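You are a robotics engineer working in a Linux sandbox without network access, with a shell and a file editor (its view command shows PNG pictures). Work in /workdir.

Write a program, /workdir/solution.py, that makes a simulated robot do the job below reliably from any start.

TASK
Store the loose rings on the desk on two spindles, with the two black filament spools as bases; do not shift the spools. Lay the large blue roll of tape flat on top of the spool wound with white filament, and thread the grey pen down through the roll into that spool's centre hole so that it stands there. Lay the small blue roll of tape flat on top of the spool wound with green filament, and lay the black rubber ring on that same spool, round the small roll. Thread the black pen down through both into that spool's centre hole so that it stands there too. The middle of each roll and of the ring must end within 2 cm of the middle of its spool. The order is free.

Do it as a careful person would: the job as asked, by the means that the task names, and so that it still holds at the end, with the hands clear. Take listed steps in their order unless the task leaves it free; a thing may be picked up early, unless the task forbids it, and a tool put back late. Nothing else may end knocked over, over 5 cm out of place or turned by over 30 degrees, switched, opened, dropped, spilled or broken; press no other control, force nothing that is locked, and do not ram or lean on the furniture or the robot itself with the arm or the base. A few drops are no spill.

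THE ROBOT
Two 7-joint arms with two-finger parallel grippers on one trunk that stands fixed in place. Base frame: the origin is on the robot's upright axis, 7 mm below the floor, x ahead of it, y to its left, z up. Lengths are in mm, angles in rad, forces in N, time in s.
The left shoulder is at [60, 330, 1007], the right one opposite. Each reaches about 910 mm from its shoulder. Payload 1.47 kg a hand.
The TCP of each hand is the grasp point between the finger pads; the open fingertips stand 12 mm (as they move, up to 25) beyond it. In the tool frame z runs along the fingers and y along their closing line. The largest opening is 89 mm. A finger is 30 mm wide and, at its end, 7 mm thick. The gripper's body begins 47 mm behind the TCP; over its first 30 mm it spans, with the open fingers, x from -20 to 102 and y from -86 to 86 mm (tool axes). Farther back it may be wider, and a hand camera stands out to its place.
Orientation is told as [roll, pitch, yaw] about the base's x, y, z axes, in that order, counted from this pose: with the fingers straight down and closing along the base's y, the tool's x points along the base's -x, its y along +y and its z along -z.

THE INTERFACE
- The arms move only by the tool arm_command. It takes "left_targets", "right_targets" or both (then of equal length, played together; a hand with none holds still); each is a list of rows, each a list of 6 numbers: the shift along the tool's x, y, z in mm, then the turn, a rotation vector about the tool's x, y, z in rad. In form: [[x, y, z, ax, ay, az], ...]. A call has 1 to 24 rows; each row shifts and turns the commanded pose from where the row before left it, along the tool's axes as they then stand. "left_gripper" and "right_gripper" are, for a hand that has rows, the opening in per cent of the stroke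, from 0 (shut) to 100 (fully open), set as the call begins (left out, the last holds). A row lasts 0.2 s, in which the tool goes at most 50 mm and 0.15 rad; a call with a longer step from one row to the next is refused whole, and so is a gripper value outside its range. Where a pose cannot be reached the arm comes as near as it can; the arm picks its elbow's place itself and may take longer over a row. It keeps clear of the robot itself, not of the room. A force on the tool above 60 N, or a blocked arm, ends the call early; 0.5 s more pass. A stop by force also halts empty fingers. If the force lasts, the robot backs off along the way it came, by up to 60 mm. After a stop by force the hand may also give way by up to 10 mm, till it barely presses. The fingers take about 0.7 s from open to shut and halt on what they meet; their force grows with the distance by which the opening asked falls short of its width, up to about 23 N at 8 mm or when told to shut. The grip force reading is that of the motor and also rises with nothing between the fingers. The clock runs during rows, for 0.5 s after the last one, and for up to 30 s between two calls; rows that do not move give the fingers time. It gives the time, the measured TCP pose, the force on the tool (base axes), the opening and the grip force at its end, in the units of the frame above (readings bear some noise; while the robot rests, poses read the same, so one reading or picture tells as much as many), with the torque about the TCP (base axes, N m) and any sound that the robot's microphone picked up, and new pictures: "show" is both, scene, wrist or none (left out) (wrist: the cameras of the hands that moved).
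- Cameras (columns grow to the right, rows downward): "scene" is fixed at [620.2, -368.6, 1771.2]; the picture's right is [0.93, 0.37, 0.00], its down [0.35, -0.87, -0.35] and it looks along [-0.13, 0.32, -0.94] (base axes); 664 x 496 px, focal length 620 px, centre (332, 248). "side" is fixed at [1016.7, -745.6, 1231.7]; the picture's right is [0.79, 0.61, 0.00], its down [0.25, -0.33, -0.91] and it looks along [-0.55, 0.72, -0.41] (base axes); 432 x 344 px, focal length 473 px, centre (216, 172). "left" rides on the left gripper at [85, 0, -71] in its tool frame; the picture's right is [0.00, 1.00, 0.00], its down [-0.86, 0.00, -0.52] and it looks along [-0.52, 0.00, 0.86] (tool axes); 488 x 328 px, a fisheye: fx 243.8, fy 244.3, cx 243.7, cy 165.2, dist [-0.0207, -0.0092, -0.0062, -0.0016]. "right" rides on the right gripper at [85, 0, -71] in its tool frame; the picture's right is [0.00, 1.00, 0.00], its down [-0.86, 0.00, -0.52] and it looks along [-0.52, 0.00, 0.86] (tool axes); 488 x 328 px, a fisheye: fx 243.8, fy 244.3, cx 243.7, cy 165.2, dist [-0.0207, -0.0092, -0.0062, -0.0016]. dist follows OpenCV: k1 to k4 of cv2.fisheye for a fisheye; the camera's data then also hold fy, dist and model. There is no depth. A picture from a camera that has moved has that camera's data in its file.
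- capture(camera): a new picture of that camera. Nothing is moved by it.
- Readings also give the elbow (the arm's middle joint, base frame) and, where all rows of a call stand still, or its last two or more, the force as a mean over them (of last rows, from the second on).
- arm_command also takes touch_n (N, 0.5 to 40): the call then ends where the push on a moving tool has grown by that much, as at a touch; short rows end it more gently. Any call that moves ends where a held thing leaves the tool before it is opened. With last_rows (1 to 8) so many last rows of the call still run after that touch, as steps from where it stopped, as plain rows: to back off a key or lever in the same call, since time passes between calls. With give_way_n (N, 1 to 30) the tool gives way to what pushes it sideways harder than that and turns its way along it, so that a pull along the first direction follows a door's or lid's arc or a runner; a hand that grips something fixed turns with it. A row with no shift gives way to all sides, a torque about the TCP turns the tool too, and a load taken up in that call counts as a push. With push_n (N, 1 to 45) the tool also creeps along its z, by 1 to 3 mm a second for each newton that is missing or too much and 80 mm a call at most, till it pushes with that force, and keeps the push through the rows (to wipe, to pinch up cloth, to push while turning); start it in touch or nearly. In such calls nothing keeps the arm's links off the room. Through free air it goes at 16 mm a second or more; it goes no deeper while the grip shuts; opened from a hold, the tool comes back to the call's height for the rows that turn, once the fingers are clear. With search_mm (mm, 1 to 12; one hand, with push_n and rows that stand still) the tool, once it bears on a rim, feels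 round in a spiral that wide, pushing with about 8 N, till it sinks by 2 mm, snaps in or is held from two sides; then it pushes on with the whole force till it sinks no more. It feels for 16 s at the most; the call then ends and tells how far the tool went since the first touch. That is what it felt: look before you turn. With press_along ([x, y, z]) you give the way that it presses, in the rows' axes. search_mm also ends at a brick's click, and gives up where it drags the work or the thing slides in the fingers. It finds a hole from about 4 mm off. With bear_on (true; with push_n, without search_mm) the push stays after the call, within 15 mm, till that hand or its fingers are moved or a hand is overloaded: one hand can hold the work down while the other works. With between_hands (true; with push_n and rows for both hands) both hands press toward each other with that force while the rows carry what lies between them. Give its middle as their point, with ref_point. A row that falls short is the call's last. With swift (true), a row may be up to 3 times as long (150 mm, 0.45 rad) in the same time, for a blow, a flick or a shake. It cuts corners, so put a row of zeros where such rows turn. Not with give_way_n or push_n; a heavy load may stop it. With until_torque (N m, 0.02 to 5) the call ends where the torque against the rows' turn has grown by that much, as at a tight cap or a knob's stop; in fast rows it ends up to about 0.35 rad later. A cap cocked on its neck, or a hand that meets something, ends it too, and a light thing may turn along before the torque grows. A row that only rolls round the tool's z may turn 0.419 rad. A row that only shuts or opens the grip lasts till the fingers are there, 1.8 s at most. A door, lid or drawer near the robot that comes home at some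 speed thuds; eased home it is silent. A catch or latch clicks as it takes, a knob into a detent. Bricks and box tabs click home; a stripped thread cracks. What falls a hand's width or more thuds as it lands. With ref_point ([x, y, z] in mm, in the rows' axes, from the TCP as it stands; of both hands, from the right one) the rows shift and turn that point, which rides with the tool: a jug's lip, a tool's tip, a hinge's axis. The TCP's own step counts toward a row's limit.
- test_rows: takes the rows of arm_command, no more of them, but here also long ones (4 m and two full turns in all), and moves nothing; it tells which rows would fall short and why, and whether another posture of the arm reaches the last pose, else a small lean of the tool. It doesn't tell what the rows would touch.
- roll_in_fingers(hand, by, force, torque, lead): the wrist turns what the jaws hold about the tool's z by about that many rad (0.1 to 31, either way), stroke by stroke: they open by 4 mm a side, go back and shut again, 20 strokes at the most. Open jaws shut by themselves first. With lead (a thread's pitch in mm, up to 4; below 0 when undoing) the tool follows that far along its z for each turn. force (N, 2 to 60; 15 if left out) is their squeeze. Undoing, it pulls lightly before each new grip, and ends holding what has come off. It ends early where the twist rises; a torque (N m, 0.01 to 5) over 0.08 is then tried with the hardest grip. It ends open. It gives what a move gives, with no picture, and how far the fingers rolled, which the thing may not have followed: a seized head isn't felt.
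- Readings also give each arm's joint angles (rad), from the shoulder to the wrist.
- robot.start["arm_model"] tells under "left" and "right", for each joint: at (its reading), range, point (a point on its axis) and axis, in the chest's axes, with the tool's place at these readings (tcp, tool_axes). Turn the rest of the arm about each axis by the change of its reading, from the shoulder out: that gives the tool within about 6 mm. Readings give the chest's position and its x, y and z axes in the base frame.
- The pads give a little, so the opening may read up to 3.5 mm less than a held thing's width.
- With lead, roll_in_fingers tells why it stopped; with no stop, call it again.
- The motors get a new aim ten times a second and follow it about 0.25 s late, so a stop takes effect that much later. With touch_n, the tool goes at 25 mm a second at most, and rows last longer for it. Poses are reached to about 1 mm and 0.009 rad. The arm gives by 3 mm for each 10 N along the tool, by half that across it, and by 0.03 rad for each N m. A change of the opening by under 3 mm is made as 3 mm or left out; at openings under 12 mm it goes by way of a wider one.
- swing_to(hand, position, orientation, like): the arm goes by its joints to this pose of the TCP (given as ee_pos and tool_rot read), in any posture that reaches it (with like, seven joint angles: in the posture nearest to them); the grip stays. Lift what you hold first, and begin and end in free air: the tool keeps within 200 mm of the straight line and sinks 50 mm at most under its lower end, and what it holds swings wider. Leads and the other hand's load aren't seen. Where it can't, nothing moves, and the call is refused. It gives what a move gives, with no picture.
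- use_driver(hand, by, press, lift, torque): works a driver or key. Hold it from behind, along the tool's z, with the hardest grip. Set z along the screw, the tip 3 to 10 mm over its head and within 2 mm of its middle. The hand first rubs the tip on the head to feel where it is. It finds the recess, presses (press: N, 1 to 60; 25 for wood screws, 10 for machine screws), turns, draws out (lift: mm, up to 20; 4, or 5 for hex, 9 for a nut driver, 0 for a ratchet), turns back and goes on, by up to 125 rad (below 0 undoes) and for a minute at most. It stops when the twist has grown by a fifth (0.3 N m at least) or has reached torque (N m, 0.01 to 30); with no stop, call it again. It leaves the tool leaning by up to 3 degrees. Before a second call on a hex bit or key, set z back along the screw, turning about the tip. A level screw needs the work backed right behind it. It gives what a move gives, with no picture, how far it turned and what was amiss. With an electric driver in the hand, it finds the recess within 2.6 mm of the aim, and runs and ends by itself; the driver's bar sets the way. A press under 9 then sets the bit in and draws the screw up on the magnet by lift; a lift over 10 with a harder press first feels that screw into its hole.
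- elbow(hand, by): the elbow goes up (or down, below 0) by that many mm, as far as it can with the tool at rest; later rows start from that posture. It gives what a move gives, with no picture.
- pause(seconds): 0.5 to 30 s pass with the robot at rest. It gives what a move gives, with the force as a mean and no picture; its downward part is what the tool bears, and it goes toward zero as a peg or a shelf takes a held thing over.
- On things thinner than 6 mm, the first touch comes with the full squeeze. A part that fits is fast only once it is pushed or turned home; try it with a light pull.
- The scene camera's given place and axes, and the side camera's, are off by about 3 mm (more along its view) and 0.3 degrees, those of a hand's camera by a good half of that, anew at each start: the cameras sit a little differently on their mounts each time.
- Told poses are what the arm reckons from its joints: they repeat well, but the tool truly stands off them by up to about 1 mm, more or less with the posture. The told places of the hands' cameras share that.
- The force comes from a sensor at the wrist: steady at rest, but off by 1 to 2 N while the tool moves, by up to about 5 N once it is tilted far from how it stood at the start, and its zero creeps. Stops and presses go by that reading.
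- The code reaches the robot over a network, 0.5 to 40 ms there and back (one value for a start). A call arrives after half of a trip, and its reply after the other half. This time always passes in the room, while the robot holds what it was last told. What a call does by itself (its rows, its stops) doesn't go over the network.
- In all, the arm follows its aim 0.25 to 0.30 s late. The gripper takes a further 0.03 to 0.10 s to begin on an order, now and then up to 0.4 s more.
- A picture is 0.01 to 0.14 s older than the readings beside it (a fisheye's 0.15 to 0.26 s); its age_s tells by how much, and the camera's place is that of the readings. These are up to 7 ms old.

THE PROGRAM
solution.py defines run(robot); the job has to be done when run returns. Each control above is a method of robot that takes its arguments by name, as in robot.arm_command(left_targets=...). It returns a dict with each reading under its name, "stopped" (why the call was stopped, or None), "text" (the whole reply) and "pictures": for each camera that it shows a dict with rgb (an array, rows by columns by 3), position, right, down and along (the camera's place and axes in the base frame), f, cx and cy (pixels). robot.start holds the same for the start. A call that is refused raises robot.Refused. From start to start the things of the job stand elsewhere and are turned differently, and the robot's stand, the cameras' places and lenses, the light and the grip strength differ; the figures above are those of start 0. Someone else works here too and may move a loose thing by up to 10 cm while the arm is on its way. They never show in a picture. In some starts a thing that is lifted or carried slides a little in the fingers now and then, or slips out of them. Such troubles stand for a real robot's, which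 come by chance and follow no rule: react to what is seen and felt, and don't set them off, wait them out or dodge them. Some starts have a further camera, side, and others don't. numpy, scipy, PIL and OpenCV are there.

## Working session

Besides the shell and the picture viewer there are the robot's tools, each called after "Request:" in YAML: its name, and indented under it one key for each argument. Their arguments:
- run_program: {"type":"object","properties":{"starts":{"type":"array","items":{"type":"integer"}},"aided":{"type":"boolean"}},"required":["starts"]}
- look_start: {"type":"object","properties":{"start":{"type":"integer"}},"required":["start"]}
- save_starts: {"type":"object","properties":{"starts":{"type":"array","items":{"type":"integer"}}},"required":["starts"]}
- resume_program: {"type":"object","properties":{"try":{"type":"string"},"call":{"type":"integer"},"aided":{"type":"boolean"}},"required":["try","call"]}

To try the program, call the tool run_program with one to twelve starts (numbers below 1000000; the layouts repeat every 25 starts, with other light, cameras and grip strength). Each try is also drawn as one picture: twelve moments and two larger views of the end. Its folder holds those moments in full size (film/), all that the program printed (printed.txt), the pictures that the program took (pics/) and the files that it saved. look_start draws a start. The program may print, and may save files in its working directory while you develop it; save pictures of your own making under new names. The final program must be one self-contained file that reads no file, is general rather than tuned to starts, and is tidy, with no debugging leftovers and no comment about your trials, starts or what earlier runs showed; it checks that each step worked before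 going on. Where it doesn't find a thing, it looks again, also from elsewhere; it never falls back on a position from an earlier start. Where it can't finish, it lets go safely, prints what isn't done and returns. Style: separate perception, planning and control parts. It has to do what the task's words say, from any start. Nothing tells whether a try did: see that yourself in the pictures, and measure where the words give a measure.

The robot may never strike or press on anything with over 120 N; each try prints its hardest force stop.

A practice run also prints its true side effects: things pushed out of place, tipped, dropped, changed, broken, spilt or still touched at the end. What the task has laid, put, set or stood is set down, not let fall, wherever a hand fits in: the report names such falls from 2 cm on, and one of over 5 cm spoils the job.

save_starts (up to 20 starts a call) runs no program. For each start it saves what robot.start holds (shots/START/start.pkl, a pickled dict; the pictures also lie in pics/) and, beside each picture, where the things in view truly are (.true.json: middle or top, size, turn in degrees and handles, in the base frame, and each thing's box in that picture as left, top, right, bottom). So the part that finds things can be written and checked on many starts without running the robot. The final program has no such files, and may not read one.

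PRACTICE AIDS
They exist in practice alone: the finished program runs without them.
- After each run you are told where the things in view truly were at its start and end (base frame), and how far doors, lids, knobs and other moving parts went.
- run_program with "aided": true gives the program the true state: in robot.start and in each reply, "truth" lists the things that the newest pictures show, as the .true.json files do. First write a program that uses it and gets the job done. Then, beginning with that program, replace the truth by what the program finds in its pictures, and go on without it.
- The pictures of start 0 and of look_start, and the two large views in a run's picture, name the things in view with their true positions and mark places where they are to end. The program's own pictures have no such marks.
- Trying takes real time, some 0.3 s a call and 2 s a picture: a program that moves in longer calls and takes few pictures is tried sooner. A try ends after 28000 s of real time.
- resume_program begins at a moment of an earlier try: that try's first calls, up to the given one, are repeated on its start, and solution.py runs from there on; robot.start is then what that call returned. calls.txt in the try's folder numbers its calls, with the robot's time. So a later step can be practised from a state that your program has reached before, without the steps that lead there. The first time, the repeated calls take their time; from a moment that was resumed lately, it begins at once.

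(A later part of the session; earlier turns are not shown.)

```bash
cd /workdir && cat src/2_planning.py
```

```text
# ======================================================================================
# Planning
# ======================================================================================

JOINT_MARGIN = 0.08
LEAST_ELBOW_BEND = 0.62
LEAST_WRIST_BEND = 0.3
BASE_BALLS, LINK_BALLS = 3, 11
ARMS_APART = 20.0
TRAVEL_MARGIN = 25.0
CARRY_MARGIN = 12.0
WORK_MARGIN = 2.5
APPROACH_HEIGHT = 35.0
LOOK_DISTANCE = 85.0
CAMERA_FREE_SIGHT = 0.35
PEN_LIFT = 10.0
PEN_SWAY = 0.2
# The ring is set down a little towards the hand, so that it rests firmly as the fingers open.
RING_OFFSET = 7.0


@dataclass(frozen=True)
class Grip:
    """A thing's width, the openings before, while and after it is held, and the fingertips' height over its foot."""
    width: float
    before: tuple
    during: float
    after: float
    floor_gap: float


PEN_GRIP = Grip(9.2, (28.0, 20.0), 8.0, 26.0, 0.7)
GRIPS = {RING: Grip(20.0, (42.0, 29.0), 10.0, 30.0, 1.5), LARGE_ROLL: Grip(18.0, (42.0, 30.0), 10.0, 32.0, 5.0),
         SMALL_ROLL: Grip(62.0, (84.0, 72.0), 54.0, 72.0, 6.0), GREY_PEN: PEN_GRIP, BLACK_PEN: PEN_GRIP}


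class Kinematics:
    """The geometry of one arm; every method takes a stack of postures or poses."""

    def __init__(self, model, chest):
        self.at = np.array(model["at"])
        self.points = np.array(model["point"]) + chest
        self.axes = unit(np.array(model["axis"]))
        tool_axes = Rotation.from_matrix(np.array(model["tool_axes"]).T).as_matrix()
        self.tool = make_pose(tool_axes, np.array(model["tcp"]) + chest)
        self.low, self.high = (np.array(model["range"]) + [JOINT_MARGIN, -JOINT_MARGIN]).T
        self.low[3], self.low[5] = LEAST_ELBOW_BEND, LEAST_WRIST_BEND
        self.shoulder = self.points[0]
        drawn_in = make_pose(turn(UP, np.pi) @ FINGERS_DOWN, self.shoulder + [265.0, 0.0, 70.0])
        self.fold = self.solve(drawn_in[None])[0][0, 1:6]

    def folded(self, heading, roll):
        """The posture with the hand drawn in, high and pointing down, at these angles of the outer joints."""
        return np.r_[heading, self.fold, roll]

    def forward(self, joints):
        """The tool's poses, and a point on each joint's axis and that axis."""
        rotation, offset = np.tile(np.eye(3), (len(joints), 1, 1)), np.zeros((len(joints), 3))
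        points, axes = [], []
        for point, axis, angle in zip(self.points, self.axes, (joints - self.at).T):
            points.append(rotation @ point + offset)
            axes.append(rotation @ axis)
            rotation = rotation @ turn(axis, angle)
            offset = points[-1] - rotation @ point
        return make_pose(rotation, offset) @ self.tool, np.stack(points, 1), np.stack(axes, 1)

    def pose(self, posture):
        return self.forward(posture[None])[0][0]

    def _step(self, joints, goals, damping, locked=()):
        """The least joint motion towards the goals, and how far off these are (m and rad)."""
        poses, points, axes = self.forward(joints)
        spin = goals[:, :3, :3] @ np.swapaxes(poses[:, :3, :3], 1, 2)
        error = np.c_[(goals[:, :3, 3] - poses[:, :3, 3]) / 1000, Rotation.from_matrix(spin).as_rotvec()]
        effect = np.concatenate([np.cross(axes, poses[:, None, :3, 3] - points) / 1000, axes], 2)
        effect[:, list(locked)] = 0.0
        normal = np.swapaxes(effect, 1, 2) @ effect + damping * np.eye(6)
        return (effect @ np.linalg.solve(normal, error[..., None]))[..., 0], np.linalg.norm(error, axis=1)

    def slack(self, joints):
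        """How far postures are from the nearest joint limit."""
        return np.minimum(joints - self.low, self.high - joints).min(-1)

    def solve(self, goals, swivel=0.0):
        """Elbow-up postures for the poses, and which of them are usable."""
        reach = goals[:, :3, 3] - 250.0 * goals[:, :3, 2] - self.shoulder
        joints = np.tile([0.0, 0.3, swivel, 1.7, 0.0, 1.15, 0.0], (len(goals), 1))
        joints[:, 0] = np.arctan2(reach[:, 1], reach[:, 0]) * np.sign(self.axes[0, 2])
        poses, _, axes = self.forward(joints)
        have, want = poses[:, :3, 1], goals[:, :3, 1]
        joints[:, 6] = np.arctan2((np.cross(have, want) * axes[:, 6]).sum(1), (have * want).sum(1))
        for damping in np.geomspace(1e-2, 1e-6, 18):
            step, error = self._step(joints, goals, damping, locked=[2])
            joints += step / np.maximum(1.0, np.abs(step).max(1, keepdims=True) / 0.4)
        joints = (joints + np.pi) % (2 * np.pi) - np.pi
        return joints, (error < 5e-4) & (self.slack(joints) > 0)

    def follow(self, posture, waypoints, pivot=TCP):
        """The postures that the arm takes on straight lines through the poses; None if it cannot."""
        track, start = [posture], self.pose(posture)
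        least_slack = min(0.0, self.slack(posture)) - 0.02
        for waypoint in waypoints:
            for goal in straight_line(start, waypoint, 14.0, 0.07, pivot):
                joints = track[-1][None]
                for _ in range(2):
                    step, error = self._step(joints, goal[None], 1e-6)
                    joints = joints + step
                jump = np.abs(joints[0] - track[-1]).max()
                if error[0] > 0.02 or jump > 0.3 or self.slack(joints[0]) < least_slack:
                    return None
                track.append(joints[0])
            start = waypoint
        return np.array(track)

    def balls(self, joints):
        """The tool's poses, and centres and radii of balls that enclose the links, from the base on."""
        poses, points, _ = self.forward(joints)
        shoulder, elbow, wrist = points[:, 1], points[:, 3], points[:, 5]
        centres = np.concatenate([np.linspace(shoulder - UP * 200.0, shoulder - UP * 100.0, 2, axis=1),
                                  np.linspace(shoulder, elbow, 4, axis=1),
                                  np.linspace(elbow, wrist, 6, axis=1)[:, 1:]], 1)
        return poses, centres, np.full(centres.shape[1], 85.0)


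def pinch_pose(point, closing, down, lean, depth, width):
    """The pose whose pads meet at a point, the fingertips reaching depth below it.

    The hand leans about its closing line; a lean above zero raises the camera's side.
    """
    ahead, slant = np.cross(closing, down), max(abs(lean), 1e-6)
    rotation = np.c_[ahead, closing, down] @ turn((0.0, 1.0, 0.0), lean)
    behind = depth * np.tan(slant)
    before = min(depth / np.tan(slant), FINGER_WIDTH / np.cos(slant) - behind)
    side = 1.0 if lean >= 0 else -1.0
    corner = point + down * depth - side * ahead * (before - behind) / 2
    return make_pose(rotation, corner - rotation @ [-side * FINGER_WIDTH / 2, 0.0, fingertip_reach(width)])


def way_out(pose, rise=APPROACH_HEIGHT):
    """The poses just over a work pose and farther back, from where the hand camera sees the work."""
    above = shifted(pose, UP * rise)
    return above, shifted(above, -LOOK_DISTANCE * pose[..., :3, 2])


@dataclass(frozen=True, eq=False)
class Grasp:
    """A way to take a thing; hand and posture (at the look pose) are filled in by the planner."""
    thing: Thing
    pose: np.ndarray
    opening: float
    cost: float
    hand: str = None
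    posture: np.ndarray = None

    @property
    def held(self):
        """The thing in the tool frame."""
        return self.thing.moved(np.linalg.inv(self.pose))


def ring_grasps(thing):
    """Grasps by the wall, or right across a thing that fits between the fingers."""
    shape, grip = thing.shape, GRIPS[thing.name]
    radius = 0.0 if 2 * shape.outer < FULL_OPENING else (shape.inner + shape.outer) / 2
    depth = shape.length / 2 - grip.floor_gap
    leans = np.radians([0, 10, -10, 20, -20, 28, 35, 42, 48, 54, 60])
    for spoke, side, lean in product(spokes(thing.axis, 24), (1, -1) if radius else (1,), leans):
        pose = pinch_pose(thing.centre + radius * spoke, side * spoke, -thing.axis, lean, depth, grip.width)
        for rank, opening in enumerate(grip.before):
            yield Grasp(thing, pose, opening, 3.0 * abs(lean) + 4.0 * lean ** 2 + 1.5 * rank)


def pen_grasps(pen, leans, offsets, depths):
    """Grasps at offsets from the middle towards either end, with the hand leaning over that end.

    A pen that stands on its end is taken by its head, from any side. Each list begins with what is best.
    """
    if pen.is_upright_pen and not pen.is_leaning_pen:
        sides = product([pen.axis * np.sign(pen.axis[2])], spokes(pen.axis, 8))
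    else:
        sides = product((pen.axis, -pen.axis), [-unit(UP - pen.axis * pen.axis[2])])
    for axis, down in sides:
        for choice in product(*map(enumerate, (np.radians(leans), offsets, depths, PEN_GRIP.before))):
            ranks, (lean, offset, depth, opening) = zip(*choice)
            pose = pinch_pose(pen.centre + offset * axis, np.cross(axis, down), down, lean, depth, PEN_GRIP.width)
            yield Grasp(replace(pen, axis=axis), pose, opening, np.dot(ranks, (0.4, 0.4, 1.5, 1.5)))


def grasps_for(thing, goal, is_perched):
    """The ways to take a thing to its goal. A pen that is to stand is taken near its head, at a slant."""
    if thing.name not in PENS:
        return list(ring_grasps(thing))
    depths = [10.0] * is_perched + [PEN_SHAPE.outer - PEN_GRIP.floor_gap]
    if goal.is_upright_pen:
        return list(pen_grasps(thing, (45, 38, 52, 30, 22), (42.0, 30.0, 52.0), depths))
    return list(pen_grasps(thing, (0, 15, -15, 30, 45), (0.0, 20.0, -20.0, 40.0, -40.0, 52.0, 61.0), depths))


def set_down_pose(held, goal, rotation):
    """The tool pose, turned as little as possible from a rotation, that brings a held thing to its goal."""
    rotation = least_turn(rotation @ held.axis, goal.axis) @ rotation
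    offset = rotation @ held.centre
    return make_pose(rotation, goal.centre - offset - RING_OFFSET * unit(offset * LEVEL) * (held.name == RING))


def set_down_poses(held, goal):
    """The tool poses that bring a held thing to its goal, turned every way about the vertical that serves."""
    if goal.tilt < 1.0:
        pose, headings = set_down_pose(held, goal, FINGERS_DOWN), np.radians(np.arange(0, 360, 10))
    else:
        pose = set_down_pose(held, replace(goal, axis=np.array([1.0, 0.0, 0.0])), FINGERS_DOWN)
        headings = np.arctan2(goal.axis[1], goal.axis[0]) + np.array([0.0, np.pi])
    return make_pose(turn(UP, headings), goal.centre) @ shifted(pose, -goal.centre)


def descents(held, goal, rotation):
    """Ways to lower a thing, the best first: the pose to come down over, and the one to end at.

    The grip squashes the ring towards the hand, so it passes the small roll farther out.
    """
    final = set_down_pose(held, goal, rotation)
    ahead = unit(final[:3, :3] @ held.foot * LEVEL)
    if held.name == RING:
        return [(shifted(final, (RING_OFFSET + offset) * ahead), final) for offset in (2.0, 7.0, -3.0)]
    offsets = (0.0, -9.0, 9.0) if goal.is_upright_pen else (0.0, 0.0)
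    return [(shifted(final, offset * ahead),) * 2 for offset in offsets]


def likeness(poses, pose):
    """From 0 to 1, how near poses are to another one."""
    difference = (poses - pose)[:, :3] / [1.0, 1.0, 1.0, 60.0]
    return np.exp(-(difference ** 2).sum((1, 2)))


def crowding(clearance):
    """The cost of passing close to something."""
    return 4.0 * np.clip(1 - clearance / 22.0, 0.0, None) ** 2


class Planner:
    """Chooses grasps, set-down poses and ways that are in reach and clear of everything known."""

    def __init__(self, world, arms, scene_eye):
        self.world, self.arms, self.scene_eye = world, arms, scene_eye
        self.parking_headings = {hand: self._parking_heading(hand) for hand in HANDS}
        self.failed = []

    def gaps(self, centres, radii, ignore=(), may_touch_desk=False):
        """For each set of balls, its distance from each obstacle."""
        heights = self.world.desk.distance(centres)
        distances = [np.where(may_touch_desk & (heights > -0.5), np.inf, heights)]
        sway = PEN_SWAY * np.clip(heights, 0.0, PEN_SHAPE.length)
        distances += [thing.distance(centres) - sway * thing.is_upright_pen for thing in self.world.others(*ignore)]
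        distances += self.world.desk.fitting_distances(centres)
        return np.stack([(distance - radii).min(-1) for distance in distances], -1)

    def hand_clearance(self, poses, opening, ignore):
        """The hand's clearance at work, where the fingers are meant to come down to the desk."""
        centres, radii, is_finger = hand_balls(opening)
        return self.gaps(apply(poses, centres), radii, ignore, is_finger).min(-1)

    def _body(self, hand, track, opening):
        poses, centres, radii = self.arms[hand].kinematics.balls(track)
        hand_centres, hand_radii, _ = hand_balls(round(opening))
        return np.concatenate([centres, apply(poses, hand_centres)], 1), np.r_[radii, hand_radii]

    def track_gaps(self, hand, track, opening, other_posture, ignore=()):
        """For each posture, the arm's distance from each obstacle and the other arm, and the hand's from its base."""
        centres, radii = self._body(hand, track, opening)
        other_centres, other_radii = self._body(other_hand(hand), other_posture[None], FULL_OPENING)
        robot = [[(cdist(own, other_centres[0]) - other_radii - radii[:, None]).min() - ARMS_APART,
                  (cdist(own[LINK_BALLS:], own[:BASE_BALLS]) - radii[:BASE_BALLS] - radii[LINK_BALLS:, None]).min()]
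                 for own in centres]
        return np.c_[self.gaps(centres[:, BASE_BALLS:], radii[BASE_BALLS:], ignore), robot]

    @staticmethod
    def keeps_clear(gaps, margin):
        """Whether a way keeps the margin, or at least the distance that its two ends have."""
        return bool((gaps >= np.minimum(margin, np.minimum(gaps[0], gaps[-1]) - 1.5)).all())

    def route(self, hand, goal, opening):
        """Postures through which the empty arm can swing to a posture."""
        start, other_posture = self.arms[hand].posture, self.arms[other_hand(hand)].posture
        for margin, detour in self._detours(self.arms[hand].kinematics, start, goal):
            stops = [start, *detour, goal]
            legs = [np.linspace(a, b, 3 + int(np.abs((b - a) * [4, 4, 3, 3, 2, 2, 1]).max() / 0.15))
                    for a, b in zip(stops, stops[1:])]
            if self.keeps_clear(self.track_gaps(hand, np.concatenate(legs), opening, other_posture), margin):
                return stops[1:]
        raise Setback(f"the {hand} arm has no clear way")

    @staticmethod
    def _detours(kinematics, start, goal):
        """Pairs of margin and postures to pass: first with the hand drawn in, then scattered round the direct way."""
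        def drawn_in(posture, share):
            return posture + share * (kinematics.folded(posture[0], posture[6]) - posture)

        detours = [[], [drawn_in((start + goal) / 2, 0.4)], [drawn_in(start, 0.5)], [drawn_in(goal, 0.5)]]
        detours += [[drawn_in(start, share), drawn_in(goal, share)] for share in (0.5, 1.0)]
        ahead = [kinematics.folded(0.0, posture[6]) for posture in (start, goal)]
        detours += [ahead, [drawn_in(start, 1.0), *ahead, drawn_in(goal, 1.0)]]
        yield from product((TRAVEL_MARGIN, CARRY_MARGIN), detours)
        random = np.random.default_rng(0)
        scattered = start + random.random((200, 1)) * (goal - start) + random.normal(0.0, 0.25, (200, 7))
        detours += [[posture] for posture in scattered if kinematics.slack(posture) > 0.0]
        yield from product((TRAVEL_MARGIN, CARRY_MARGIN, WORK_MARGIN), detours)

    def parking(self, hand):
        return self.arms[hand].kinematics.folded(self.parking_headings[hand], self.arms[hand].posture[6])

    def _parking_heading(self, hand):
        """The heading to which the folded arm can turn to be off the work area and out of the scene camera's sight."""
        headings, rolls = np.linspace(0.3, -1.7, 21), np.linspace(-2.4, 2.4, 4)
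        postures = np.array([self.arms[hand].kinematics.folded(*pair) for pair in product(headings, rolls)])
        centres, radii = self._body(hand, postures, FULL_OPENING)
        centres, radii = centres[:, BASE_BALLS:].reshape(len(headings), -1, 3), np.tile(radii[BASE_BALLS:], len(rolls))
        area = self.world.desk.to_base(list(product(np.linspace(0, WORK_AREA_LENGTH, 6),
                                                    np.linspace(0, DESK_DEPTH, 6), [0.0])))
        sight = np.concatenate([*np.linspace(area, self.scene_eye, 12), area + UP * 350.0])
        aside = np.array([(cdist(body, sight).min(1) - radii).min() for body in centres])
        room = np.minimum.accumulate(self.gaps(centres, radii).min(1))
        merit = np.minimum(aside, 130.0) + 3 * np.minimum(room, 50.0) - 20 * np.abs(headings)
        return headings[np.argmax(merit - 1000.0 * (room < TRAVEL_MARGIN))]

    def viewpoints(self, point, hands, slant, distance):
        """Pairs of hand and posture whose camera looks at a point at a slant.

        The nearest comes first; each further one is as far as can be from those before it.
        """
        sight = np.array([-np.sin(CAMERA_FREE_SIGHT), 0.0, np.cos(CAMERA_FREE_SIGHT)])
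        leaning = FINGERS_DOWN @ turn((0.0, 1.0, 0.0), CAMERA_FREE_SIGHT - slant)
        rotations = turn(UP, np.radians(np.arange(0, 360, 15))) @ leaning
        poses = make_pose(rotations, point - rotations @ (CAMERA_PLACE + distance * sight))
        options = []
        for hand in hands:
            postures, usable = self.arms[hand].kinematics.solve(poses)
            room = self.track_gaps(hand, postures, FULL_OPENING, self.parking(other_hand(hand))).min(1)
            usable &= room > TRAVEL_MARGIN
            options += [(hand, postures[i], rotations[i] @ sight) for i in np.flatnonzero(usable)]
        options.sort(key=lambda option: np.abs(option[1] - self.arms[option[0]].posture).sum())
        chosen = options[:1]
        for _ in options[1:8]:
            chosen.append(min(options, key=lambda option: max(option[2] @ earlier[2] for earlier in chosen)))
        return [option[:2] for option in chosen]

    def next_move(self, name):
        """A grasp and the goal for what it takes: the named thing's own, or a place aside for it or for a neighbour."""
        thing, goal = self.world.things[name], self.world.goal(name)
        if grasp := self.grasp(thing, goal):
            return grasp, goal
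        if self.world.is_stored(name):
            raise Setback(f"there is no way to straighten the {name}")
        in_the_way = [other for other in self.world.others(name, TOY, *SPOOLS)
                      if thing.gap(other) < 25.0 and not other.is_upright_pen]
        for other in (thing, *in_the_way):
            if move := self.relay(other, self.world.goal(other.name)):
                return move
        raise Setback(f"there is no way to take the {name}")

    def _grasps_in_reach(self, thing, goal):
        """The grasps that a hand can get to, the easiest first."""
        grasps = grasps_for(thing, goal, not self.world.desk.bears(thing))
        poses = np.array([grasp.pose for grasp in grasps])
        options = []
        for hand, swivel in product(HANDS, (0.0, 0.5, -0.5) if thing.name in PENS else (0.0,)):
            arm = self.arms[hand]
            at_work, work_usable = arm.kinematics.solve(poses, swivel)
            at_look, look_usable = arm.kinematics.solve(way_out(poses)[1], swivel)
            strain = 4.0 * np.clip(0.35 - arm.kinematics.slack(at_work), 0.0, None) + abs(swivel)
            strain += 0.08 * np.abs(at_look - arm.posture).sum(1)
            strain += sum(3.0 * likeness(poses, failed.pose) for failed in self.failed if failed.hand == hand)
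            options += [replace(grasps[i], hand=hand, posture=at_look[i], cost=grasps[i].cost + strain[i])
                        for i in np.flatnonzero(work_usable & look_usable)]
        return sorted(options, key=lambda grasp: grasp.cost)

    def grasp(self, thing, goal):
        """The best grasp from which the same hand can bring the thing to the goal, or None."""
        best = None
        for option in self._grasps_in_reach(thing, goal):
            bound = best.cost if best else np.inf
            if option.cost >= bound:
                break
            clearance = self._approach_clearance(option)
            cost = option.cost + crowding(clearance)
            if cost >= bound or clearance < WORK_MARGIN:
                continue
            cost += min((extra for extra, _ in self._set_downs(option.hand, option.held, goal, option.posture)),
                        default=np.inf)
            if cost < bound and self._works_out(option, goal):
                best = replace(option, cost=cost)
        return best

    def adjusted(self, grasp, goal):
        """The grasp, moved to where its thing is now seen; None if that is far or does not work out."""
        before, now = grasp.thing, self.world.things[grasp.thing.name]
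        if np.linalg.norm(now.centre - before.centre) > 20.0 or abs(now.axis @ before.axis) < 0.98:
            return None
        rotation = least_turn(before.axis, now.axis)
        motion = make_pose(rotation, now.centre - rotation @ before.centre)
        grasp = replace(grasp, thing=before.moved(motion), pose=motion @ grasp.pose,
                        posture=self.arms[grasp.hand].posture)
        return grasp if self._approach_clearance(grasp) > 0.5 and self._works_out(grasp, goal) else None

    def relay(self, thing, goal):
        """A grasp and a free place on the desk from which the thing can then be taken to its goal, or None."""
        desk = self.world.desk
        spots = desk.to_base(list(product(np.arange(60.0, WORK_AREA_LENGTH - 50.0, 40.0),
                                          np.arange(130.0, DESK_DEPTH - 50.0, 40.0), [0.0])))
        axes = spokes(UP, 8)[:4] if thing.name in PENS else [UP]
        places = [replace(thing, axis=axis).laid_on(spot) for spot, axis in product(spots, axes)]
        room = np.array([min(self.gaps(centres, radii, [thing.name], True).min(), desk.inset(centres).min() + 20.0)
                         for centres, radii in map(Thing.balls, places)])
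        detour = np.array([np.linalg.norm(place.centre - thing.centre) for place in places])
        if not any(self._approach_clearance(grasp) >= WORK_MARGIN for grasp in self._grasps_in_reach(thing, places[0])):
            return None
        for index in np.argsort(0.2 * detour - np.minimum(room, 50.0))[:60]:
            grasp = room[index] > 20.0 and self.grasp(places[index], goal) and self.grasp(thing, places[index])
            if grasp:
                return grasp, places[index]
        return None

    def _approach_clearance(self, grasp):
        """The hand's clearance on its way down; it is spared the margin to what a perched thing lies on."""
        above, look = way_out(grasp.pose)
        poses = np.concatenate([straight_line(look, above, 30.0, 1.0), straight_line(above, grasp.pose, 12.0, 1.0)])
        spared = 0.0 if self.world.desk.bears(grasp.thing) else WORK_MARGIN
        return self.hand_clearance(poses, grasp.opening, [grasp.thing.name]).min() + spared

    def _works_out(self, grasp, goal):
        track = self.arms[grasp.hand].kinematics.follow(grasp.posture, [way_out(grasp.pose)[0], grasp.pose])
        return (track is not None and self._links_clear(grasp.hand, track)
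                and self.carry(grasp.hand, track[-1], grasp.held, goal) is not None)

    def _links_clear(self, hand, track):
        """Whether the links are clear of the room, and the whole arm of the robot."""
        _, centres, radii = self.arms[hand].kinematics.balls(track)
        if self.gaps(centres[:, BASE_BALLS:], radii[BASE_BALLS:]).min() <= 0.0:
            return False
        return self.track_gaps(hand, track, FULL_OPENING, self.parking(other_hand(hand)))[:, -2:].min() > CARRY_MARGIN

    def _set_downs(self, hand, held, goal, posture):
        """Pairs of cost and tool pose for setting a held thing down, the best first."""
        kinematics = self.arms[hand].kinematics
        poses = set_down_poses(held, goal)
        postures, usable = kinematics.solve(poses)
        if not usable.any():
            return []
        poses, postures = poses[usable], postures[usable]
        clearance = self.hand_clearance(poses, GRIPS[held.name].after, (held.name, BASE_OF[held.name]))
        costs = (crowding(clearance) - crowding(clearance.max()) + 0.15 * np.abs(postures - posture).sum(1)
                 + 4.0 * np.clip(0.35 - kinematics.slack(postures), 0.0, None))
        return [(costs[i], poses[i]) for i in np.argsort(costs) if clearance[i] > WORK_MARGIN]

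    def hover_height(self, goal):
        """How far over its goal a thing is clear of what is stacked there."""
        tops = [thing.top[2] for thing in self.world.others(goal.name, *PENS)
                if level_distance(thing.centre, goal.centre) < SPOOL_SHAPE.outer]
        return max([goal.foot[2], *tops]) - goal.foot[2] + CARRY_MARGIN + 8.0

    def carry(self, hand, posture, held, goal):
        """Poses that take a held thing's foot on straight lines to just over its goal; or None."""
        kinematics, other_posture = self.arms[hand].kinematics, self.parking(other_hand(hand))
        start, (centres, radii) = kinematics.pose(posture), held.balls()
        for _, final in self._set_downs(hand, held, goal, posture)[:6]:
            for way in self._ways(start, shifted(final, UP * self.hover_height(goal)), held, goal):
                track = kinematics.follow(posture, way, held.foot)
                if track is None:
                    break
                gaps = np.c_[self.track_gaps(hand, track, GRIPS[held.name].width, other_posture, [held.name]),
                             self.gaps(apply(kinematics.forward(track)[0], centres), radii, [held.name])]
                if self.keeps_clear(gaps, CARRY_MARGIN):
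                    ending = kinematics.follow(track[-1], [final, *way_out(final)])
                    if ending is not None and self._links_clear(hand, ending):
                        return way
                    break
        return None

    def _ways(self, start, hover, held, goal):
        """Ways to carry a thing, the lowest first. A pen is set upright with its foot close over the desk."""
        rise = max(held.moved(hover).foot[2] - held.moved(start).foot[2], 0.0)
        if goal.is_upright_pen:
            lifted = shifted(start, UP * PEN_LIFT)
            foot = held.moved(lifted).foot
            in_hole = np.linalg.norm(foot - goal.foot) < SPOOL_SHAPE.length
            for spot in [goal.foot + UP * PEN_LIFT] if in_hole else [self._roomy_spot(foot, held.name), foot]:
                upright = shifted(hover, spot - held.moved(hover).foot)
                yield [lifted, upright, shifted(upright, UP * (rise - PEN_LIFT)), hover]
        for share in (0.3, 0.6, 1.0):
            yield [shifted(start, UP * share * rise), hover]
        for extra in (30.0, 110.0):
            yield [shifted(start, UP * (rise + extra)), shifted(hover, UP * extra), hover]

    def _roomy_spot(self, near, name):
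        """A point level with and close to another that is well away from all things and the desk's edges."""
        spots = near + np.concatenate([radius * spokes(UP, 16) for radius in range(0, 141, 20)])
        room = np.minimum(self.gaps(spots[:, None], np.zeros(1), [name], True).min(-1), self.world.desk.inset(spots))
        return spots[np.argmax(np.minimum(room, 80.0) - 0.3 * level_distance(spots, near))]


def other_hand(hand):
    return HANDS[1 - HANDS.index(hand)]
```

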